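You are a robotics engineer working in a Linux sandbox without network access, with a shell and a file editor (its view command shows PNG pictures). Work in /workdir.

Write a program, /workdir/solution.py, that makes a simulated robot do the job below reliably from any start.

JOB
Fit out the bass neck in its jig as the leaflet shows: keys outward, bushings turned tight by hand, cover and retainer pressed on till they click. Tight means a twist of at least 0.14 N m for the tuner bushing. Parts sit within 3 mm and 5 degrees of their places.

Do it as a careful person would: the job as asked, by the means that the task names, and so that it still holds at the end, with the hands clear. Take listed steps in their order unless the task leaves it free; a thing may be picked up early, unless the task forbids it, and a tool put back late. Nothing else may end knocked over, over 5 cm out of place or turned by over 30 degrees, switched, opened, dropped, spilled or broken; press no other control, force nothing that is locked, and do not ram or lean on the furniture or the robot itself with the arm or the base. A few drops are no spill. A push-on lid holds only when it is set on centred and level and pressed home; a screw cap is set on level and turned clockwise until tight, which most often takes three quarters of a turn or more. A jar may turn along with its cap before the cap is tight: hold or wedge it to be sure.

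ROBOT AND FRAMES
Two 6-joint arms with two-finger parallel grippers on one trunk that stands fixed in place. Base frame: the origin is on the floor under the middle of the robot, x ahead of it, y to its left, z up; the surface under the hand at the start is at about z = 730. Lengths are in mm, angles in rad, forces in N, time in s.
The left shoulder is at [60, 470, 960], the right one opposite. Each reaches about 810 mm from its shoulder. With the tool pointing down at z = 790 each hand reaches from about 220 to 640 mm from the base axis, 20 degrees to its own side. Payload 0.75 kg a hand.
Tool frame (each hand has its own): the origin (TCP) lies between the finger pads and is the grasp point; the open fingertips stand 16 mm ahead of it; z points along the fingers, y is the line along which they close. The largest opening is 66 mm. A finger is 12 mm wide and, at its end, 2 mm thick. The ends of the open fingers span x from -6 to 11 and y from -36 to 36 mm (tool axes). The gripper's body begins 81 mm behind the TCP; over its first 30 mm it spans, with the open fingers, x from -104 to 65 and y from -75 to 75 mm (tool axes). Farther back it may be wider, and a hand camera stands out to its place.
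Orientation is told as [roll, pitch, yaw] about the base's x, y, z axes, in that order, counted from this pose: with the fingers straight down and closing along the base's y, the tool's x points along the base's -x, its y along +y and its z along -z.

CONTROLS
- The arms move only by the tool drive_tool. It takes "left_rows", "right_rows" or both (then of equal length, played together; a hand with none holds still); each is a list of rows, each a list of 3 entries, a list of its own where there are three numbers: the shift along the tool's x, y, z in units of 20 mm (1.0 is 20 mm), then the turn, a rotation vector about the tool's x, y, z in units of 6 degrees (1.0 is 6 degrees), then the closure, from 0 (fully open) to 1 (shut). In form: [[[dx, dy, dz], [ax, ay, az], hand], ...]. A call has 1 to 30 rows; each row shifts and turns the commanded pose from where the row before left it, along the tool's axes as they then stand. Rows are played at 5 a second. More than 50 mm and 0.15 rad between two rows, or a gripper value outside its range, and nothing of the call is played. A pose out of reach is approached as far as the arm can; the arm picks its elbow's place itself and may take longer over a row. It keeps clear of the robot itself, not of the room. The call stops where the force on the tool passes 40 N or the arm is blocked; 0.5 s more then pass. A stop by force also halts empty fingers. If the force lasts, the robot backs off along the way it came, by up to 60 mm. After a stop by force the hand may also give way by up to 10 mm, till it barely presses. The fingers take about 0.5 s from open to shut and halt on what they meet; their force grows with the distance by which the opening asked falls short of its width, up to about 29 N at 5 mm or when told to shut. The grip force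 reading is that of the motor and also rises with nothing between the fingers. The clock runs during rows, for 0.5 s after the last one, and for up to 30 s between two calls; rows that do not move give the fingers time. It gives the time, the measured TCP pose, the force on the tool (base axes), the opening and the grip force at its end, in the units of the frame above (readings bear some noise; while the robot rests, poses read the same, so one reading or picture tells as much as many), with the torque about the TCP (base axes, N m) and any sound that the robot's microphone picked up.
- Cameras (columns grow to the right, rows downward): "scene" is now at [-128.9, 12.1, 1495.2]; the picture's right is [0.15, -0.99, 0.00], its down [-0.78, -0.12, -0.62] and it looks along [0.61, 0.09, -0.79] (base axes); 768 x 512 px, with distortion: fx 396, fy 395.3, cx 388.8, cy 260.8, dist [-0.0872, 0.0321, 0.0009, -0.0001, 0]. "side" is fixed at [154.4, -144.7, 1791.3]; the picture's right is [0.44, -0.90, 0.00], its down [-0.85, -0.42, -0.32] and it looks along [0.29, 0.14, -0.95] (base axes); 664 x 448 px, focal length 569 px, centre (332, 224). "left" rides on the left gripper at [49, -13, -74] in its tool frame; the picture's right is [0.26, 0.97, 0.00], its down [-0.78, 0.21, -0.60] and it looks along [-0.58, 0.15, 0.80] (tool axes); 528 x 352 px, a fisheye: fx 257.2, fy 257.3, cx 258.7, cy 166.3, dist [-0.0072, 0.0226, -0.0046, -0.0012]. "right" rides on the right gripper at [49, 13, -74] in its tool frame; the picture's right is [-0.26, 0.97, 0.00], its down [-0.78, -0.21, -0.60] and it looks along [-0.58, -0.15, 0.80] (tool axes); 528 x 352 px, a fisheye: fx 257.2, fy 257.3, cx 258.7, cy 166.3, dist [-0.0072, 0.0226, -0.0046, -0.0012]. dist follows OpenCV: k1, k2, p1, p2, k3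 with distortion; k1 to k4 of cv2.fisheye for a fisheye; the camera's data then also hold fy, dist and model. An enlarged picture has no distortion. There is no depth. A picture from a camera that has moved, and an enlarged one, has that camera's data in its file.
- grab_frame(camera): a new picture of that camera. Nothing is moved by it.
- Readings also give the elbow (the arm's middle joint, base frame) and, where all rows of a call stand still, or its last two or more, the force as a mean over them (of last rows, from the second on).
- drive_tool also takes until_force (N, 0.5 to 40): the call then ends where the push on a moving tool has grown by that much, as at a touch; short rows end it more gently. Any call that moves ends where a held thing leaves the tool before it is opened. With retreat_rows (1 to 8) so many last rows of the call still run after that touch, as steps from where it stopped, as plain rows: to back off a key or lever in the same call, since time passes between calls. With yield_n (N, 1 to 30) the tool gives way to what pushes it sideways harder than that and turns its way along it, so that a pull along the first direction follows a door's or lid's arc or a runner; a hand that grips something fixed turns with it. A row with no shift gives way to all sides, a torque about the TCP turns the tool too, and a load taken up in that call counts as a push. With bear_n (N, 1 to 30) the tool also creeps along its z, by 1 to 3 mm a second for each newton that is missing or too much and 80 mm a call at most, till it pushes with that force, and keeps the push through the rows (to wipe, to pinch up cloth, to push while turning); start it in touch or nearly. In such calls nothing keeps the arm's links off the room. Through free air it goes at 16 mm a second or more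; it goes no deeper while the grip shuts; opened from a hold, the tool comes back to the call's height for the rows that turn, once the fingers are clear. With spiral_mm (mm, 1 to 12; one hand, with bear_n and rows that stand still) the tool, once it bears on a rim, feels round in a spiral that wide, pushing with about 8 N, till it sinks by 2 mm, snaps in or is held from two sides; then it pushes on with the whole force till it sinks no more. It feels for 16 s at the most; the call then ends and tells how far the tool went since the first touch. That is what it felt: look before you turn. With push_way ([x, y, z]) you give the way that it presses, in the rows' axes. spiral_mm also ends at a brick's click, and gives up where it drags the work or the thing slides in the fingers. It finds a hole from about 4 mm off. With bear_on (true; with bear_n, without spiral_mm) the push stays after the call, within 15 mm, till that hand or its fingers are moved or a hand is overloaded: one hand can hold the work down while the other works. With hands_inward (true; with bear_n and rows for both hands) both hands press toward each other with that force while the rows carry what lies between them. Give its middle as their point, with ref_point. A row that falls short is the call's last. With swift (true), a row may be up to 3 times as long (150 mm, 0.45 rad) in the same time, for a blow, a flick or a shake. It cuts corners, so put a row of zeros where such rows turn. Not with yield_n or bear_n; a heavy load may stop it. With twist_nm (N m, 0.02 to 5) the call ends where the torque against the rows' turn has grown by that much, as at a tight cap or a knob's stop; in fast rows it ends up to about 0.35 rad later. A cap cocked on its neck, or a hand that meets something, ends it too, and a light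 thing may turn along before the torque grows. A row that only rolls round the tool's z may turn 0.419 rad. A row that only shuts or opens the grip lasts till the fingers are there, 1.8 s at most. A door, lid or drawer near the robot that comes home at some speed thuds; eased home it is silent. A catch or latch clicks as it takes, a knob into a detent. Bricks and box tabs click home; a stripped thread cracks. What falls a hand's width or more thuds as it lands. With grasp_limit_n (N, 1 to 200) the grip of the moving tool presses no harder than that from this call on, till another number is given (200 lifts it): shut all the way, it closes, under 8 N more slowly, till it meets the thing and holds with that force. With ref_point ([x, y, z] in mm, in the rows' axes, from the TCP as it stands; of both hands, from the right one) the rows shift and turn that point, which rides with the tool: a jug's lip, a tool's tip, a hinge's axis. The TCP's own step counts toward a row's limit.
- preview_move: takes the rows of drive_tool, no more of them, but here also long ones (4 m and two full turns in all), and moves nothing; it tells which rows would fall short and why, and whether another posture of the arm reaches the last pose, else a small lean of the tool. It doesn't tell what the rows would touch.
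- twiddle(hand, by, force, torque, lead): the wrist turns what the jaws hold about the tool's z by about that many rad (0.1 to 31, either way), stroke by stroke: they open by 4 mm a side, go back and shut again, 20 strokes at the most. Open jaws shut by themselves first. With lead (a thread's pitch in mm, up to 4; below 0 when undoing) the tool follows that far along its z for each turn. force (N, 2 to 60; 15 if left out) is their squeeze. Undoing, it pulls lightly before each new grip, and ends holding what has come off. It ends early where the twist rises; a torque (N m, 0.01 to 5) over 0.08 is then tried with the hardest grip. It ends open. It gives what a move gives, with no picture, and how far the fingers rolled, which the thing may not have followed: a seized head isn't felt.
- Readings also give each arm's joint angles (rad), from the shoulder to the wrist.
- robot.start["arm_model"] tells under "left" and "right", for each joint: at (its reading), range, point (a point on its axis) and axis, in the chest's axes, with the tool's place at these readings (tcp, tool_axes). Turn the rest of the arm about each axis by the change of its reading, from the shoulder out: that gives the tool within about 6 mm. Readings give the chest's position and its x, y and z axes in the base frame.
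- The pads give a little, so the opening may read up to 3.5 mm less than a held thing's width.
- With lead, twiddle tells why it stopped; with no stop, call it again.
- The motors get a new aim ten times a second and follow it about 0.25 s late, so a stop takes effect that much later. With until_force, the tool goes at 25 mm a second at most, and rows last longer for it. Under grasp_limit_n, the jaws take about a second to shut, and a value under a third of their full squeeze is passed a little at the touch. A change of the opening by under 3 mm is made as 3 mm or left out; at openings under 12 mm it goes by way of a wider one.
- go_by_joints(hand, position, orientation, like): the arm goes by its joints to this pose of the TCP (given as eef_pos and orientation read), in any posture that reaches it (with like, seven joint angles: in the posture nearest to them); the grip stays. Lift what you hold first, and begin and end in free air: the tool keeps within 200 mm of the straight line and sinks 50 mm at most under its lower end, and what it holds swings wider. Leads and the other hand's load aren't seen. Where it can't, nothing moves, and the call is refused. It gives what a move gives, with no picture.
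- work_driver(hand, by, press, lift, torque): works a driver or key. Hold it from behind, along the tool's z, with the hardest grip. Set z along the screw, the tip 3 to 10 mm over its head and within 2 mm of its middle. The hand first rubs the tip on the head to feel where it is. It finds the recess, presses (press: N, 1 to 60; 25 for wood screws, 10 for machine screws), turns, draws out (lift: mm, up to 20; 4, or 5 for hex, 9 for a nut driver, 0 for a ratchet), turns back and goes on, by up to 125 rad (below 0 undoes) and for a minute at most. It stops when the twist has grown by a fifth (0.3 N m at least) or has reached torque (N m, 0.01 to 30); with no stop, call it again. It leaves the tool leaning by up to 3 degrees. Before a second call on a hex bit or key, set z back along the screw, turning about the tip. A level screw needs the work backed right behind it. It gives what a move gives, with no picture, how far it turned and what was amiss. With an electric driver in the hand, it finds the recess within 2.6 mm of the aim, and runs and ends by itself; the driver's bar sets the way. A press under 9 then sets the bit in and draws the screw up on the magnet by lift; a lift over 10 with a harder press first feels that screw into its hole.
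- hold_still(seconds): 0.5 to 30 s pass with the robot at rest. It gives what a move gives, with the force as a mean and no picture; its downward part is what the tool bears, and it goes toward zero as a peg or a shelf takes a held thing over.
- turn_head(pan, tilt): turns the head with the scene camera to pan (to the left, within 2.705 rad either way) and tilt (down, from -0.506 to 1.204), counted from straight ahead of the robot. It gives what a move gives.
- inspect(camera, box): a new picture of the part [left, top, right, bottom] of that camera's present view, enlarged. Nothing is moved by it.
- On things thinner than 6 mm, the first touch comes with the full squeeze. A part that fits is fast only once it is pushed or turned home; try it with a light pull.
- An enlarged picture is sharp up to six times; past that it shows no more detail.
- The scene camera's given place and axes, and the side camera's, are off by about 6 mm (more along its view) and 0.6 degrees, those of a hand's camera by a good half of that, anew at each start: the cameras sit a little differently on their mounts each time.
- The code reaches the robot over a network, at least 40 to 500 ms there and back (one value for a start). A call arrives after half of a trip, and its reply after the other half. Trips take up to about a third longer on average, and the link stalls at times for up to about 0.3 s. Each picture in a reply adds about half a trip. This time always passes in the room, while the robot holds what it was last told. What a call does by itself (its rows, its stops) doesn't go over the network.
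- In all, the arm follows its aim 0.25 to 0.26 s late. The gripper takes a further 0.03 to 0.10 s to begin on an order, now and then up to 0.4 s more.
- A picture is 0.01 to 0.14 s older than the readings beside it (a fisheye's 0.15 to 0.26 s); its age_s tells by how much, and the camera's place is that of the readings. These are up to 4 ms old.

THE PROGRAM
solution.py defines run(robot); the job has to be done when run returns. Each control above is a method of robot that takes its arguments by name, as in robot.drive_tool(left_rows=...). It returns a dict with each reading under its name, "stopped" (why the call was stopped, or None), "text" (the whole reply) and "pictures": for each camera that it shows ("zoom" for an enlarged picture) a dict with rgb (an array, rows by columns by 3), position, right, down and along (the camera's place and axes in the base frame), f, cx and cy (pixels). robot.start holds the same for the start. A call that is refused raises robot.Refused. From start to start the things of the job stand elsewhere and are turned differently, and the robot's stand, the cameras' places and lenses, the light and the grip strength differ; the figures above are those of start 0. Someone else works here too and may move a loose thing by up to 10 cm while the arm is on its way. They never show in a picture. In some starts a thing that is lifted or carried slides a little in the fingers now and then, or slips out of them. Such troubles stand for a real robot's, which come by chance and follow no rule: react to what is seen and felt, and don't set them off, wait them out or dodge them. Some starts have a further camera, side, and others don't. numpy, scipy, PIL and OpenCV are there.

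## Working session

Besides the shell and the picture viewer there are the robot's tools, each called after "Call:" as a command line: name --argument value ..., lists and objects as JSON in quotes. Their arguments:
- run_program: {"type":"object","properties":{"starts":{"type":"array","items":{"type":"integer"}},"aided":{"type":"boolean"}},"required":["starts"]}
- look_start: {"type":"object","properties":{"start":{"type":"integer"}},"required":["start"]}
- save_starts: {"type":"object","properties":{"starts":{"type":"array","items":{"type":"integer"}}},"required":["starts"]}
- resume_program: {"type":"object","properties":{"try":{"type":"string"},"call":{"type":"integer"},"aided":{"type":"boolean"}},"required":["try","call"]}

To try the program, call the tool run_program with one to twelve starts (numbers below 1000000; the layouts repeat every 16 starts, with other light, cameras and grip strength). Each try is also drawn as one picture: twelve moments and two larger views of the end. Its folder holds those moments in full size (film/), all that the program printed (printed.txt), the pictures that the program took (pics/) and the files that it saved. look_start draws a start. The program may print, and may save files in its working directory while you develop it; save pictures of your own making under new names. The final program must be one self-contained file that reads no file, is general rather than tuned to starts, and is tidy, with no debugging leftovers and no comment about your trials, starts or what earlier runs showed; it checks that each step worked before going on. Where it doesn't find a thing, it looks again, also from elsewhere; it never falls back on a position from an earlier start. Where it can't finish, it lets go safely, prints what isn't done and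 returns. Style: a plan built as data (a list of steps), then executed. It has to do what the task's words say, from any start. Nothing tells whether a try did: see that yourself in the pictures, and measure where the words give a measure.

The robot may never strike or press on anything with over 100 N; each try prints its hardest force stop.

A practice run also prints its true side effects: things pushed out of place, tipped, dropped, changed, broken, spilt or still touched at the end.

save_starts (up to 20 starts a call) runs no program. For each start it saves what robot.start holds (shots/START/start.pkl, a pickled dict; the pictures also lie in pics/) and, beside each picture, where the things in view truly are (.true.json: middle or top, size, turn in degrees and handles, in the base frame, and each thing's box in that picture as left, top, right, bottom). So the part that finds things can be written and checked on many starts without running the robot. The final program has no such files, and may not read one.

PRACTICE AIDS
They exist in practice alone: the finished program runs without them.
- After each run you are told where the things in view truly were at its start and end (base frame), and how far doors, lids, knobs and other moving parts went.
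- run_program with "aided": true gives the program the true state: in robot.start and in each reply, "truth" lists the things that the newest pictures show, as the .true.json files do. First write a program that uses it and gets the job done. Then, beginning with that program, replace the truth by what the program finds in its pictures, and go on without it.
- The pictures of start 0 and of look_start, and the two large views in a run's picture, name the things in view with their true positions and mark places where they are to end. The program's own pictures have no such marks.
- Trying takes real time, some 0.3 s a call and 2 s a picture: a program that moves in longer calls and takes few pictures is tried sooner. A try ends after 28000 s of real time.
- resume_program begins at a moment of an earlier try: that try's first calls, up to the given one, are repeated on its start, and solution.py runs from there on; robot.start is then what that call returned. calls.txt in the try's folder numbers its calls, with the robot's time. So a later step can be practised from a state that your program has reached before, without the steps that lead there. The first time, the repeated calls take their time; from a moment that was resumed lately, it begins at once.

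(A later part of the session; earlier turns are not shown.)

```bash
cd /workdir; cat src/j_survey.py
```

```text
# ------------------------------------------------------------- finding things

# The kinds of loose parts, with about the area in square millimetres that each shows.
LOOSE = {"tuner": 1100, "washer": 250, "bushing": 185, "nut": 300, "cover": 450, "retainer": 150}
LEANS = [rz(2 * np.pi * k / n) @ ry(tilt * DEG) @ Z for tilt, n in ((18, 6), (36, 10)) for k in range(n)]
TILES = [np.array([x, y, 0.0]) for x in (-35, 115, 265, 415) for y in range(-540, 461, 200)]
TILE_HALF, TILE_PIXELS, MAT_HEIGHT = (80, 105), np.array([64, 43]), 740.0


class Chart:
    """The edges of a view by their direction, laid out on a level grid a little above a point."""

    def __init__(self, view, foot, half, pixel, margin):
        self.view, self.centre, self.pixel = view, foot + 8 * Z, pixel
        self.half, self.margin = (np.array(half) / pixel).astype(int), int(margin / pixel)
        dx, dy = (cv2.Sobel(view.image, -1, *order) / 8 for order in ((1, 0), (0, 1)))
        xx, yy, xy = (dx * dx).sum(2), (dy * dy).sum(2), (dx * dy).sum(2)
        contrast = ((xx + yy) / 2 + np.hypot((xx - yy) / 2, xy)) / (2.5 + 0.05 * view.image.mean(2)) ** 2
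        strength, angle = view.gate * contrast / (1 + contrast), np.arctan2(2 * xy, xx - yy)
        xs, ys = (np.arange(-n, n + 1) * pixel for n in self.half + self.margin)
        uv = view.project(self.centre + np.stack(np.meshgrid(xs, ys, 0.0, indexing="ij"), -1)[:, :, 0])
        slack = np.ones((1 + 2 * int(0.6 * pixel * view.f[0] / length(view.eye - self.centre) + 0.5),) * 2)
        maps = np.array([view.sample(uv, cv2.dilate(strength * np.maximum(np.cos(angle - k * np.pi / 4), 0) ** 2, slack))
                         for k in range(8)])
        self.maps = (maps - 0.6 * maps.mean(0)) * view.within(uv)

    def scores(self, shape, T):
        """How well the edges fit a shape at T, for each shift on the grid; both main directions have to fit."""
        trace, eye = Trace(self.view, shape, T, most=90), self.view.eye
        rays = apply(T, trace.points) - eye
        cells = (eye + rays * (self.centre[2] - eye[2]) / rays[:, 2:] - self.centre)[:, :2] / self.pixel
        cells = np.clip(cells.round().astype(int) + self.margin, 0, 2 * self.margin)
        doubled = (trace.normals @ (1, 1j)) ** 2
        turns = (np.angle(doubled) * 4 / np.pi).round().astype(int) % 8
        crosswise = ((doubled * np.conj(doubled @ trace.span)).real < 0).astype(int)
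        totals, (rows, columns) = np.zeros((2, *(2 * self.half + 1)), np.float32), 2 * self.half + 1
        for (i, j), k, half, span in zip(cells, turns, crosswise, trace.span):
            cv2.scaleAdd(self.maps[k, i:i + rows, j:j + columns], span, totals[half], totals[half])
        means = totals / (np.bincount(crosswise, trace.span, 2)[:, None, None] + 1e-6).astype(np.float32)
        return 0.7 * means.min(0) + 0.3 * means.max(0)

    def best(self, shape, poses, count, least):
        """The best places for a shape in one of these poses, each with its score."""
        scores = np.array([self.scores(shape, T) for T in poses])
        top = scores.max(0)
        peaks = np.argwhere((top >= cv2.dilate(top, np.ones((13, 13)))) & (top > least))
        return [(top[i, j], shifted(poses[scores[:, i, j].argmax()], np.r_[((i, j) - self.half) * self.pixel, 0]))
                for i, j in sorted(peaks, key=lambda peak: -top[tuple(peak)])[:count]]


def outlines(view, shape, foot, half):
    """The best places for a large shape that lies flat near a point."""
    middle = shape.rows[:, :3].mean(0) * (1, 1, 0)
    poses = [at(*foot, turn) @ at(*-middle) for turn in np.arange(0, 360, 1.5) * DEG]
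    return [T for _, T in Chart(view, foot, half, 4.0, 600).best(shape, poses, 3, 0.0)]


def narrowed(views, shape, T, cov, known=()):
    """A shape's fit to several views, one after the other."""
    backed = span = 0.0
    for view in views:
        fit = match(view, shape, T, cov + spread(0.2, 0.2, 0.02, 0.02), known)
        if fit.score > 0.4 and fit.span > 150:
            drive = (fit.information + np.linalg.inv(3 * cov)) @ gap(T, fit.T)
            cov = np.linalg.inv(np.linalg.inv(cov) + fit.information)
            T = nudged(T, cov @ drive)
        backed, span = backed + fit.score * fit.span, span + fit.span
    return Fit(T, np.linalg.inv(cov), backed / (span + 1e-9), span)


def turnings(kind, up, foot):
    """Poses of a shape that rests at a point, turned all round in steps that suit its size."""
    shape = SHAPES[kind]
    period = 2 * np.pi / (KINDS[kind].folds if abs(up[2]) == 1 else 1)
    count = int(np.ceil(period / np.clip(4 / shape.radius, 3 * DEG, 20 * DEG)))
    return [at(*foot, period * k / count) @ resting(shape, up) for k in range(count)]


def square(size):
    return np.ones((2 * int(size / 2) + 1,) * 2, np.uint8)


def shades(view):
    """How grey and how black each pixel is, as the parts look from afar."""
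    logs = np.log(view.image + 14)
    tint = logs - logs.mean(2, keepdims=True)
    return (1 / (1 + ((tint * tint).sum(2) / 0.15 ** 2) ** 3),
            (tint[..., 0] > tint[..., 1]) / (1 + (view.image.max(2) / 55) ** 8))


def sift(view, foot):
    """Keep only the edges beside grey or black."""
    scale = view.f[0] / length(view.eye - foot)
    odd = cv2.erode(np.maximum(*shades(view)).astype(np.float32), np.ones((int(0.5 * scale + 1),) * 2))
    view.gate = cv2.dilate(odd, np.ones((2 * int(1.2 * scale + 0.5) + 1,) * 2))


def explain(view, known):
    """Make a view blind to the edges of known things."""
    for shape, T in known:
        trace = Trace(view, shape, T, [other for other in known if other[1] is not T], 4000)
        along = trace.normals[:, ::-1] * (1, -1) * trace.scale[:, None] * shape.step * 0.6
        cv2.polylines(view.blind, np.stack([trace.uv - along, trace.uv + along], 1).round().astype(np.int32), False, 1, 3)


def foot_of(shape, T):
    """The point under a shape's middle at the height of its lowest corner."""
    return np.r_[apply(T, shape.middle)[:2], apply(T, shape.corners)[:, 2].min()]


def grounded(kind, T, eye, known):
    """A part seen at T, moved along the line of sight on to what bears it; and whether that is level there."""
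    shape = SHAPES[kind]
    middle, foot = apply(T, shape.middle), foot_of(shape, T)[2]
    levels = [place[2, 3] + top for other, place in known if other is SHAPES["neck"] for top in (BOARD_Z, HEAD_Z)]
    for level in sorted(levels + [PLATE_Z, POCKET_Z, 0.0, TABLE_Z] + [8.0] * (kind == "washer"), reverse=True):
        shift = (eye - middle) * (level - foot) / (eye - middle)[2]
        under = np.r_[(middle + shift)[:2], level - 0.5]
        if any(other.inside(apply(inv(place), [under]))[0] for other, place in known):
            break
    return shifted(T, shift), np.abs(under[[0, 0, 1, 1]] - MAT).min() > 0.7 * shape.radius


class Sighting:
    """A part that a picture may show; worth is the length of its edges that is found beyond chance."""

    def __init__(self, kind, view, fit, cov, level):
        self.kind, self.shape, self.view, self.cov, self.level = kind, SHAPES[kind], view, cov, level
        self.thing = None
        self.take(fit)

    def take(self, fit):
        self.T, self.score, self.worth = fit.T, fit.score, (fit.score - 0.25) * fit.span * (1 + 0.15 * self.level)
        self.foot = foot_of(self.shape, fit.T)


def sightings(view, foot, half, kinds, known, thorough):
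    """What a sifted view may show of parts round a point: upright ones, or with more thoroughness
    also lying and then leaning ones."""
    chart = Chart(view, foot, half, 1.0, 70)
    if (chart.maps.max(0)[55:-55, 55:-55] > 0.4).sum() < 60:
        return []
    found = []
    for kind in kinds:
        shape, lies = SHAPES[kind], KINDS[kind].lies[:None if thorough else 1]
        leans = LEANS[:0 if thorough < 2 else None]
        guesses = [(*guess, k < len(lies)) for k, up in enumerate(lies + leans)
                   for guess in chart.best(shape, turnings(kind, up, foot), 6, 0.22)]
        for _, T, rests in sorted(guesses, key=lambda guess: -guess[0] - 0.03 * guess[2])[:12 + 6 * thorough]:
            T, level = grounded(kind, T, view.eye, known)
            middle, level = apply(T, shape.middle), level and rests
            cov = about(middle, T, (1.5, 1.5, 0.2, 0.4, 0.4, 6) if level else (2, 2, 4, 6, 6, 6))
            if middle[0] > MAT[0] - 25:
                fit = refine(view, shape, T, T, 3 * cov, known, (3.0, 2.0, 1.0))
                found.append(Sighting(kind, view, fit, cov, level))
    return found


def patches(view, foot, half, known, wanted):
    """Grey or black patches that nothing known accounts for, each taken for the likeliest kind of part."""
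    scale, odd = view.f[0] / length(view.eye - foot), np.maximum(*shades(view)) > 0.5
    for shape, T in known:
        for _, _, corners in shape.solids[2 * (shape is SHAPES["kit"]):]:
            view.blank(apply(T, corners))
    odd = (odd & (cv2.dilate(view.blind, square(3 * scale)) == 0)).astype(np.uint8)
    odd = cv2.morphologyEx(cv2.morphologyEx(odd, cv2.MORPH_CLOSE, square(scale)), cv2.MORPH_OPEN, square(2.5 * scale))
    count, labels = cv2.connectedComponents(cv2.dilate(odd, square(8 * scale)))
    found = []
    for rows, columns in (np.nonzero((labels == k) & (odd > 0)) for k in range(1, count)):
        area, black = len(rows) / scale ** 2, np.median(view.image[rows, columns].max(1)) < 60
        kind = min(LOOSE, key=lambda kind: abs(np.log(area / LOOSE[kind])) - 0.5 * (black and kind == "cover") - (kind in wanted))
        shape, ray = SHAPES[kind], view.T[:3, :3] @ np.r_[((columns.mean(), rows.mean()) - view.c) / view.f, 1]
        middle = view.eye + ray * (0.5 * shape.middle[2] - view.eye[2]) / ray[2]
        if area > 60 and (np.abs(middle - foot)[:2] < half).all() and middle[0] > MAT[0]:
            fit = Fit(at(*(middle - shape.middle)[:2], 0), None, 0.5, min(1.3 * area, 200))
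            found.append(Sighting(kind, view, fit, spread(5, 5, 5, 5), False))
    return found


def distinct(seen, least):
    """The best of these sightings, each with edges of its own."""
    kept = []
    for one in sorted(seen, key=lambda one: -one.worth):
        if one.worth > least:
            eye = one.view.eye
            points = apply(one.T, one.shape.showing(apply(inv(one.T), eye))[::3, :3])
            taken = [other.shape.hides(apply(inv(other.T), points + (points - eye) * 0.2), apply(inv(other.T), eye), 1.5)
                     for other in kept]
            if np.sum(taken, 0).astype(bool).mean() < 0.3:
                kept.append(one)
    return kept


class Scout(Cell):
    """Finding the kit and its parts. Leads are sightings that no hand's camera has confirmed yet."""

    def __init__(self, robot):
        super().__init__(robot)
        self.leads, self.neck, self.white = [], None, None

    def known(self):
        return [(thing.shape, thing.T) for thing in self.things if thing.sure or thing.kind not in LOOSE]

    def forget(self, things):
        for thing in things:
            self.things.remove(thing)
            self.belief.forget(thing)

    def kit_fit(self, views, T, cov):
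        return narrowed(views, self.kit.shape, T, cov, [(shape, T @ place) for shape, place in self.known()[1:]])

    def overview(self):
        """Find the kit with the head's camera; gives the whole picture and its enlarged tiles in the kit's frame,
        with their colours set so that the jig's plate is a light grey."""
        before = [] if self.kit_place is None else [self.kit_place]
        for pan, tilt in ((0.0, 0.95), (0.3, 0.85), (-0.3, 0.85)):
            self.robot.turn_head(pan=pan, tilt=tilt)
            whole = View(self.robot.grab_frame(camera="scene")["pictures"]["scene"])
            places = before + outlines(whole, self.kit.shape, np.array([500, 0, MAT_HEIGHT]), (350, 450))
            fit = max((self.kit_fit([whole], T, spread(8, 8, 0.8, 1.5)) for T in places), key=lambda fit: fit.score)
            if fit.score > (0.3 if before else 0.45):
                break
        else:
            raise Trouble("the jig is not seen")
        views = [whole]
        for foot in TILES:
            middle = np.clip(whole.project(apply(fit.T, foot + 8 * Z)), TILE_PIXELS, whole.size - TILE_PIXELS)
            box = np.r_[middle - TILE_PIXELS, middle + TILE_PIXELS].round().astype(int)
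            views.append(View(self.robot.inspect(camera="scene", box=box.tolist())["pictures"]["zoom"]))
        T = self.kit_fit(views + views, fit.T, spread(4, 6, 0.6, 0.6)).T
        upright = rot(np.cross(T[:3, 2], Z))
        self.place_kit(pose(upright @ T[:3, :3], whole.eye + upright @ (T[:3, 3] - whole.eye)))
        for view in views:
            view.T = inv(T) @ view.T
        if self.white is None:
            self.white = np.median(whole.sample(whole.project([(JIG_X, y, PLATE_Z) for y in range(-320, -190, 5)])), 0)
        for view in views:
            view.image *= 205 / self.white
        return views

    def place_kit(self, T):
        """Tell the arms where the kit stands, unless they know that already."""
        if self.kit_place is None or length(gap(self.kit_place, T) * (1, 1, 0, 0, 0, 400)) > 4:
            self.kit_place = T
            for arm in self.arms.values():
                arm.start_over(inv(T))

    def place_neck(self, views):
        """Find the neck: flat on the mat, or else on whatever it has come to rest on."""
        shape, fits = SHAPES["neck"], []
        for height, doubts in ((0, (4, 4, 0.02, 0.003, 0.01, 1)), *((height, (5, 5, 8, 2, 8, 1)) for height in (20, 0, 40, 60))):
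            fits += [narrowed(views, shape, T, about(apply(T, shape.middle), T, doubts), self.known()[:1])
                     for T in outlines(views[0], shape, np.array([60, 0, height]), (220, 160))]
            fit = max(fits, key=lambda fit: fit.score)
            if fit.score > 0.7:
                break
        if fit.score < 0.45:
            raise Trouble("the neck is not seen")
        flat = abs(fit.T[2, 3]) < 1 and fit.T[2, 2] > np.cos(DEG)
        cov = spread(0.5, 0.1, 0.02, 0.1) if flat else spread(1, 1, 0.3, 0.15)
        if self.neck is None:
            self.neck = Thing("neck", self.belief, fit.T, cov)
            self.things.append(self.neck)
        self.neck.put(at(*fit.T[:2, 3], 0, yaw_of(fit.T)) if flat else fit.T, cov)
        self.neck.sure = True

    def survey(self):
        """Park the arms and find anew where the loose parts lie."""
        self.park_both()
        views = self.overview()
        self.forget([thing for thing in self.things if thing.kind in LOOSE and not thing.fitted])
        if self.neck is None or not self.neck.fitted:
            self.place_neck(views)
        known, seen = self.known(), []
        for view, foot in zip(views[1:], TILES):
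            for corners in [LEAFLET] + [apply(self.neck.T, solid[2]) for solid in self.neck.shape.solids]:
                view.blank(corners)
            sift(view, foot)
            explain(view, known)
            seen += sightings(view, foot, TILE_HALF, list(filter(self.missing, LOOSE)), known, 0)
        seen = distinct(seen, 12)
        known += [(one.shape, one.T) for one in seen if one.worth > 45]
        wanted = [kind for kind in LOOSE if sum(one.kind == kind and one.worth > 45 for one in seen) < self.missing(kind)]
        for view, foot in zip(views[1:], TILES):
            seen += patches(view, foot, TILE_HALF, known, wanted)
        seen = distinct(seen, 12)
        self.leads = seen
        for kind in LOOSE:
            for one in [one for one in seen if one.kind == kind and one.worth > 35][:self.missing(kind)]:
                one.thing = Thing(kind, self.belief, one.T, one.cov)
                self.things.append(one.thing)
        for arm in self.arms.values():
            if not arm.oriented:
                self.orient(arm)

    def missing(self, kind):
        return KINDS[kind].count - len(self.parts(kind, True))

    def examine(self, kind, foot):
        """Look closely at a place, and put what is seen there in place of what was supposed."""
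        known, views = self.known(), []
        for swing, tilt in ((0, -10), (75, 15)):
            views.append(self.visit(foot + 10 * Z, 60 + 0.6 * SHAPES[kind].radius, swing, tilt))
            explain(views[-1], known)
            if len(views) == 1:
                seen = sorted(sightings(views[0], foot, (15, 15), [kind], known, 1), key=lambda one: -one.worth)
                if seen and seen[0].level and seen[0].score > 0.55 and seen[0].worth > 80 and not any(
                        one.worth > 0.75 * seen[0].worth and abs(one.T[2, 2] - seen[0].T[2, 2]) > 0.1 for one in seen):
                    break
        else:
            for kinds in ([kind], LOOSE):
                seen = [one for view in views for one in sightings(view, foot, (25, 25), kinds, known, 2)]
                seen = sorted(seen, key=lambda one: -one.worth)[:12]
                for one in seen:
                    one.take(narrowed(views, one.shape, one.T, one.cov, known))
                seen = sorted([one for one in seen if one.score > 0.45 and one.worth > 100], key=lambda one: -one.worth)
                if seen and seen[0].score > 0.55:
                    break
        spots = [foot] + [one.foot for one in seen[:1]]
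        spent = [lead for lead in self.leads if min(length((lead.foot - spot)[:2]) for spot in spots) < 12]
        self.leads = [lead for lead in self.leads if lead not in spent]
        self.forget([lead.thing for lead in spent if lead.thing])
        for one in seen[:1]:
            part = Thing(one.kind, self.belief, one.T, one.cov * (1.0 if one.level else 0.1))
            self.things.append(part)
            self.aim_view(views[-1])
            part.sure = self.measure(views[-1], part).found
            if part.sure:
                return part
            self.forget([part])

    def refind(self, part):
        """Look anew where a part was last; if it is gone from there, no loose part is trusted any more."""
        part.sure = False
        T = grounded(part.kind, part.T, part.centre + 1000 * Z, self.known())[0]
        try:
            found = part is not self.neck and self.examine(part.kind, foot_of(part.shape, T))
        finally:
            self.forget([part] * (part in self.things and part is not self.neck))
        if not found or found.kind != part.kind:
            self.leads = []
            for thing in self.things:
                thing.sure = thing.fitted

    def sweep(self):
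        """Search the table with the hands' cameras."""
        known, seen = self.known(), []
        kinds = [kind for kind in LOOSE if len(self.parts(kind)) < self.missing(kind)]
        for foot in TILES[:18]:
            with contextlib.suppress(Trouble):
                view = self.visit(foot, 130, 0, -20, size=None)
                view.blank(LEAFLET)
                explain(view, known)
                seen += sightings(view, foot, TILE_HALF, kinds, known, 1)
        self.leads += distinct(seen, 12)

    def find(self, kind):
        """A loose part of this kind that a hand's camera has confirmed."""
        for search, tries in ((None, 1), (self.survey, 6), (self.sweep, 10)):
            if search:
                search()
            for k in range(tries + 1):
                for part in reversed(self.parts(kind)):
                    if part.sure:
                        return part
                if self.leads and k < tries:
                    lead = max(self.leads, key=lambda lead: lead.worth * (5 if lead.kind == kind else 0.1 if lead.thing else 1))
                    self.examine(lead.kind, lead.foot)
        raise Trouble(f"no {kind} is found")
```

```bash
cd /workdir; cat src/k_hands.py src/l_spanner.py
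```

```text
# ------------------------------------------------------------------- handling

ON_THE_FLAT = spread(5, 0.1, 0.2, 10)
NECK_WEIGHT = 7.0


def pushing(force):
    return np.array([0, 0, -force, 0, 0, 0.0])


def backed(tool, height):
    """A tool's pose raised in the way that keeps a part midway between its fingers."""
    return shifted(tool, height * unit(Z - tool[:3, 1] * tool[2, 1]))


class Hands(Scout):
    """Picking up, setting down and seating."""

    def opening_for(self, part, job):
        tool = backed(part.T @ job.grip, 4)
        widths = np.minimum(OPENING, job.pinch.width + np.array([20.0, 15.0, 10.0, 7.0]))
        return max(widths, key=lambda w: min(self.room(tool, w, part), (w - job.pinch.width) / 2, 3.5))

    def pick(self, part, job):
        """Take a part by a grip and lift it; False if it lies otherwise than planned for."""
        arm, expected = job.arm, part.T
        opening = self.opening_for(part, job)
        arm.closure = 1 - opening / OPENING
        over = apply(part.T, part.shape.corners)[:, 2].max() - apply(part.T @ job.grip, tip_corners(0))[:, 2].min() + 3
        self.travel(arm, backed(part.T @ job.grip, max(over + 4, 24)))
        bias = np.zeros(3)
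        for attempt in range(5):
            if not self.look(arm, apply(part.T, job.pinch.point), part, ON_THE_FLAT):
                raise Trouble(f"a {part.kind} is not where it was seen", part)
            moved = gap(expected, part.T)
            if length(moved[:3]) > 6 or length(moved[3:]) > 10 * DEG:
                return False
            arm.settle(backed(part.T @ job.grip, 10 if opening > job.pinch.width + 18 else max(over, 8)), 1.0, 3)
            if attempt == 0:
                self.look(arm, apply(part.T, job.pinch.point), part, ON_THE_FLAT)
            tool = part.T @ job.grip
            lands = self.clearance(apply(shifted(tool, -1.5 * Z), tip_corners(job.pinch.width + 2)), part, 1.0).min() < 0
            arm.follow(arm.line(shifted(tool, -Z - bias), 5), pushing(4 * lands))
            if lands and arm.tool[2, 3] > tool[2, 3] + 0.9:
                arm.follow([arm.joints(shifted(tool, -Z - bias))] * 2, pushing(6.5))
            miss = gap(tool, arm.tool)
            if length(miss[:2]) < 2.0 and abs(miss[2]) < (1.5 if lands else 2.0):
                break
            bias = np.clip(bias + 0.7 * miss[:3], -3, 3)
            arm.move(backed(arm.tool, 14), 7)
        else:
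            raise Trouble(f"the fingers do not get round the {part.kind}")
        arm.grip(0)
        if abs(arm.width + 1.0 - job.pinch.width) > 2.5:
            raise Trouble(f"the fingers did not close on the {part.kind}", part)
        inside = inv(arm.tool) @ part.T
        inside[1, 3] -= apply(inside, job.pinch.point)[1]
        part.put(inside, about(apply(inside, job.pinch.point), inside, (1, 0.3, 0.7, 0.8, 4, 3)), arm)
        arm.held, arm.job, arm.taken_at = part, job, arm.tool
        arm.load = -pushing(NECK_WEIGHT * (part.kind == "neck"))
        arm.move(shifted(arm.tool, 22 * Z), 6)
        self.check_hold(arm)
        return True

    def check_hold(self, arm, target=None, watcher=None, size=220):
        """See how the part sits in the fingers now."""
        part, inside = arm.held, self.belief[arm.held]
        pivot = apply(inside, arm.job.pinch.point)
        self.belief.fade(part, 1.0, about(pivot, inside, (0.15, 0.03, 0.1, 0.05, 0.5, 0.3)))
        slide = about(pivot, inside, (2.5, 0.3, 2, 1, 10, 6) if part.kind != "neck" else (3, 0.3, 2, 1.5, 3, 1))
        if not self.look(watcher or arm, apply(arm.tool, pivot) if target is None else target, part, slide, size):
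            raise Trouble(f"the {part.kind} is not in the fingers as it should be", part)

    def see(self, arm, part, slide=None):
        """Make out a part that has been let go: from where the hand is, or else from other sides."""
        if not self.look(arm, part.centre, part, slide):
            for swing, tilt in ((0, -10), (70, 10), (-70, 10)):
                if self.measure(self.visit(part.centre, 60, swing, tilt), part, 0.4, slide).found:
                    return
            raise Trouble(f"the {part.kind} is not seen where it was put", part)

    def holding_at(self, arm, T, rise=0.0):
        """The tool's pose that has the held part at T, or so much above it."""
        return shifted(T, rise * Z) @ inv(self.belief[arm.held])

    def release(self, arm, T, cov):
        """Open the fingers and lift them off the part, which is then expected at T."""
        part = arm.held
        arm.load = np.zeros(6)
        arm.grip(arm.width + 9)
        part.put(T, cov)
        arm.held = None
        arm.move(shifted(arm.tool, 28 * Z), 9)

    def free_rise(self, arm, T):
        """How near to T the fingertips let the held part come down."""
        return next((h for h in np.arange(0, 6, 0.5)
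                     if self.room(self.holding_at(arm, T, h), arm.width, arm.held, cap=1.0) > 0), 6.0)

    def set_down(self, arm, T):
        """Stand the held part on a level place, and see how it comes to rest."""
        part = arm.held
        self.travel(arm, self.holding_at(arm, T, 14))
        self.check_hold(arm)
        foot = apply(part.T, part.shape.corners)[:, 2].min() - apply(T, part.shape.corners)[:, 2].min()
        T = shifted(T, (part.T[2, 3] - T[2, 3] - foot) * Z)
        arm.move(self.holding_at(arm, T, self.free_rise(arm, T) - 0.7), 4)
        self.release(arm, shifted(T, (part.T[:3, 3] - T[:3, 3]) * (1, 1, 0)), spread(1.2, 0.1, 0.2, 3))
        if T[2, 2] < 0.9 or not self.look(arm, part.centre, part, ON_THE_FLAT):
            self.refind(part)

    def bring(self, kind, goals):
        """Get a part into a hand that can take it to one of the goals, regrasping on the way."""
        for _ in range(10):
            part = self.find(kind)
            job = Planner(self, part).plan(goals)
            if self.pick(part, job):
                if job.final:
                    return job.arm, part, job.goal
                self.set_down(job.arm, job.goal)
        raise Trouble(f"the {kind} could not be brought to its place")

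    def let_go(self, arm):
        """Put back what a hand still holds, open it and lift it clear."""
        part, arm.trim = arm.held, np.zeros(6)
        if part and arm.width > arm.job.pinch.width - 4:
            with contextlib.suppress(Trouble):
                self.travel(arm, shifted(arm.taken_at, 20 * Z), 25)
                arm.move(shifted(arm.taken_at, 0.5 * Z), 4)
        if part:
            part.put(part.T, spread(3, 1, 3, 3))
        arm.held, arm.load = None, np.zeros(6)
        arm.grip(max(arm.width, min(arm.width + 12, 40 + 26 * (part is self.neck))))
        arm.follow(arm.paced([arm.q, arm.raised(arm.tool, 40)], 10))

    def press(self, part, clicks):
        """Press on a part's top with shut fingers, harder and harder, till there have been so many clicks."""
        def poses_for(arm):
            grid = np.array(list(itertools.product(range(-90, 91, 30), range(0, 46, 5))))
            poses = [tool_at(top, arm.heading(top) + a * DEG, b * DEG) @ at(-TIP[0] - 4.6 * (b > 0), 0, -TIP[2]) for a, b in grid]
            return np.array(poses), ((grid / (90, 15)) ** 2).sum(1)

        top = apply(part.T, part.shape.corners[:, 2].max() * Z)
        arm, T = self.easiest(self.arms.values(), poses_for, lambda T: self.room(T, 0, part) > 1.5)
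        arm.closure = 1.0
        self.travel(arm, shifted(T, 20 * Z))
        self.bearings(arm, top)
        arm.settle(shifted(T, 5 * Z), 0.8, 4)
        arm.move(T, 3)
        for force in (6, 11, 16, 20, 24, 27, 30, 32):
            arm.follow([arm.joints(shifted(T, -Z))] * 2, pushing(force))
            if self.clicks >= clicks or length(arm.force) > 32:
                break
        arm.follow([arm.joints(T)] * 2)
        arm.move(shifted(T, 25 * Z), 8)
        return arm

    def seat(self, arm, goal, rim, sink, force=4.0, tip=(0, 0, 0)):
        """Put the held part's tip into its hole. It meets the rim so high above the goal, and must sink so far."""
        part = arm.held

        def height():
            return apply(part.T, tip)[2] - apply(goal, tip)[2]

        self.travel(arm, self.holding_at(arm, goal, rim + 12))
        for attempt in range(4):
            self.check_hold(arm, apply(goal, tip) + rim * Z)
            arm.settle(self.holding_at(arm, goal, rim + 3.5), 0.8, 3, apply(self.belief[part], tip))
            self.check_hold(arm, apply(goal, tip) + rim * Z)
            arm.move(self.holding_at(arm, goal, rim - 1), 3)
            bias = np.zeros(3)
            for round_ in range(6):
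                if height() < rim - sink:
                    return
                search = (arm.stir, arm.wiggle)[round_ % 2]
                search(shifted(self.holding_at(arm, goal, rim - sink - 0.3), -bias), 1.6 + 0.25 * round_, pushing(force))
                bias[:2] = np.clip(bias + 0.6 * (apply(part.T, tip) - apply(goal, tip)), -2, 2)[:2]
            if height() < rim - sink:
                return
            arm.move(shifted(arm.tool, 12 * Z), 4)
        raise Trouble(f"the {part.kind} does not go in")
# ------------------------------------------------------------------- bushings

HEX_WIDTH, SIXTH = 18.9, np.pi / 3
HEX_TIPS, CLEAR_WIDTH = FACE_Z + WASHER_Z + 1.9, 34.0
# Readings of the twist, which hold about 0.05 N m of the wrist's own friction.
SNUG, FIRM, TIGHT = 0.13, 0.19, 0.245


class Spanner:
    """A hand that works on the bushing on one post, swinging about the post's axis between two headings."""

    def __init__(self, cell, arm, goal):
        self.cell, self.arm, self.post = cell, arm, goal[:2, 3]
        self.snug, self.flats = False, OPENING
        yaws, options = np.arange(-180, 360, 10) * DEG, []
        for self.tilt in np.array([0, *range(10, 46, 5)]) * DEG:
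            tools = np.array([self.tool(yaw) for yaw in yaws])
            costs = arm.strain(tools) + (self.tilt / (40 * DEG)) ** 2
            for k in np.flatnonzero(np.isfinite(costs[:36])):
                if cell.room(shifted(tools[k], 25 * Z), CLEAR_WIDTH, cap=4.0) < 3:
                    costs[k::36] = np.inf
            for steps, extra in ((18, 0), (12, 0.15), (6, 0.7)) if self.tilt == 0 else ((12, 0.45), (6, 0.7)):
                means = np.lib.stride_tricks.sliding_window_view(costs, steps + 1).mean(1)
                options.append((means.min() + extra, self.tilt, *yaws[means.argmin() + np.array([0, steps])]))
        cost, self.tilt, self.end, self.start = min(options)
        if cost == np.inf:
            raise Trouble("a post is out of reach")

    def tool(self, yaw, height=HEX_TIPS, behind=None):
        """The fingers' lowest corners are at this height, and so far behind the post.
        Upright, the hand turns by its wrist alone."""
        if behind is None:
            behind = 5.2 * (1 - (self.tilt / (42 * DEG)) ** 2) if self.tilt else 8.9
        return tool_at(np.r_[self.post, height] - behind * rz(yaw) @ X, yaw, self.tilt) @ at(-8.9, 0, -TIP[2])

    def come_over(self, T, width):
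        self.arm.closure = 1 - width / OPENING
        self.cell.travel(self.arm, shifted(T, 28 * Z))

    def jiggle(self, yaw):
        """Push the washer under a loose bushing to and fro, so that the bushing's tube can drop through it."""
        arm = self.arm
        arm.phase += 2.4
        middle = (self.start + self.end) / 2 + 0.4 * (self.start - self.end) * np.sin(arm.phase)
        T = self.tool(middle + wrap(yaw - middle, SIXTH), FACE_Z, 2.7 if self.tilt else 5.2)
        self.come_over(T, CLEAR_WIDTH)
        arm.settle(shifted(T, 5 * Z), 1.0, 3)
        arm.follow(arm.line(shifted(T, -0.5 * Z), 3), pushing(2))
        arm.grip(24.5)
        ahead = np.cross(T[:3, 1], Z)
        stops = [4.5 * (-1) ** k * T[:3, 1] + np.sin(arm.phase + k) * ahead for k in range(7)] + [np.zeros(3)]
        arm.follow([arm.joints(shifted(T, stop)) for stop in np.repeat(stops, 3, 0)], pushing(2))
        arm.grip(CLEAR_WIDTH)
        arm.move(shifted(T, 32 * Z), 9)

    def twist(self):
        """The torque that the wrist feels against a clockwise turn."""
        return -self.arm.moment @ tool_reading(self.arm.reply, self.arm.hand)[:3, 2]

    def get_round(self, T, slack):
        """See to it that the open fingers stand at T beside the bushing, at most so much lower."""
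        for _ in range(12):
            miss = gap(T, self.arm.tool)
            if length(miss[:2]) < 2.5 and -slack < miss[2] < 1.8:
                return
            self.arm.settle(T, 0.0, 1)
        raise Trouble("the fingers do not get round a bushing")

    def heading(self):
        """Where the hand is in its swing."""
        return self.end + wrap(yaw_of(self.arm.tool @ pose(DOWN)) - self.end - 1.5) + 1.5

    def swing(self, yaw, **options):
        """Grip the bushing where the hand stands and turn it to a heading, bearing down to keep the tuner in its pocket."""
        arm, T, angle = self.arm, self.arm.tool, yaw - self.heading()
        T = at(*-self.post, 0) @ shifted(T, T[:3, 1] * (T[:2, 1] @ (self.post - T[:2, 3])))
        turns = np.linspace(0, angle, int(abs(angle) / 0.14) + 2)[1:]
        return arm.follow([arm.joints(at(*self.post, 0, turn) @ T) for turn in turns], pushing(3.5), 0, **options)

    def tight(self, twists):
        """Whether the twist has stayed high, or is firm enough for the hexagon to prise the fingers apart."""
        prised = self.arm.width > self.flats + 0.55
        return len(twists) > 2 and np.mean(twists[-3:]) > TIGHT or len(twists) > 1 and prised and np.mean(twists[-2:]) > FIRM

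    def stroke(self, yaw):
        """Turn from a heading toward the end of the swing, in small steps while the bushing resists.
        Gives the heading reached and whether the bushing is tight."""
        arm, trim, twists = self.arm, self.arm.trim.copy(), []
        while yaw > self.end + DEG:
            if self.snug:
                yaw = max(yaw - 4 * DEG, self.end)
                self.swing(yaw)
                twists.append(self.twist())
                self.snug = len(twists) < 7 or max(twists[-4:]) > SNUG
            else:
                self.snug, twists = self.swing(self.end, twist_nm=SNUG), []
                yaw = min(self.heading(), yaw) if self.snug else self.end
            arm.trim = trim.copy()
            if arm.width < HEX_WIDTH - 4:
                break
            self.flats = min(self.flats, arm.width)
            if self.tight(twists):
                return yaw, True
        return yaw, False

    def tighten(self, yaw, height):
        """Run the bushing down from this height, stroke by stroke, till it is tight."""
        arm, turns = self.arm, 0.0
        yaw = self.start - (self.start - yaw) % SIXTH
        self.come_over(self.tool(yaw), CLEAR_WIDTH)
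        for _ in range(60):
            rise = 0.6 * np.clip(height - turns - 1.3, 0, 3)
            self.get_round(self.tool(yaw, HEX_TIPS + rise), 1.2 + rise)
            reached, tight = self.stroke(yaw)
            if tight:
                arm.grip(CLEAR_WIDTH)
                return arm.move(shifted(arm.tool, 30 * Z), 9)
            turns += (yaw - reached) / (2 * np.pi) * (abs(arm.width + 1 - HEX_WIDTH) < 1.2)
            if turns > 7:
                break
            rise, trim = 0.6 * np.clip(height - turns - 1.3, 0, 3), arm.trim.copy()
            back = [arm.joints(self.tool(heading, HEX_TIPS + rise))
                    for heading in np.linspace(reached, self.start, int((self.start - reached) / 0.14) + 2)[1:]]
            arm.follow(back, width=CLEAR_WIDTH)
            arm.trim, yaw = trim + 0.4 * np.clip(back[-1] - arm.q, -0.008, 0.008), self.start
        raise Trouble("a bushing does not get tight")
```

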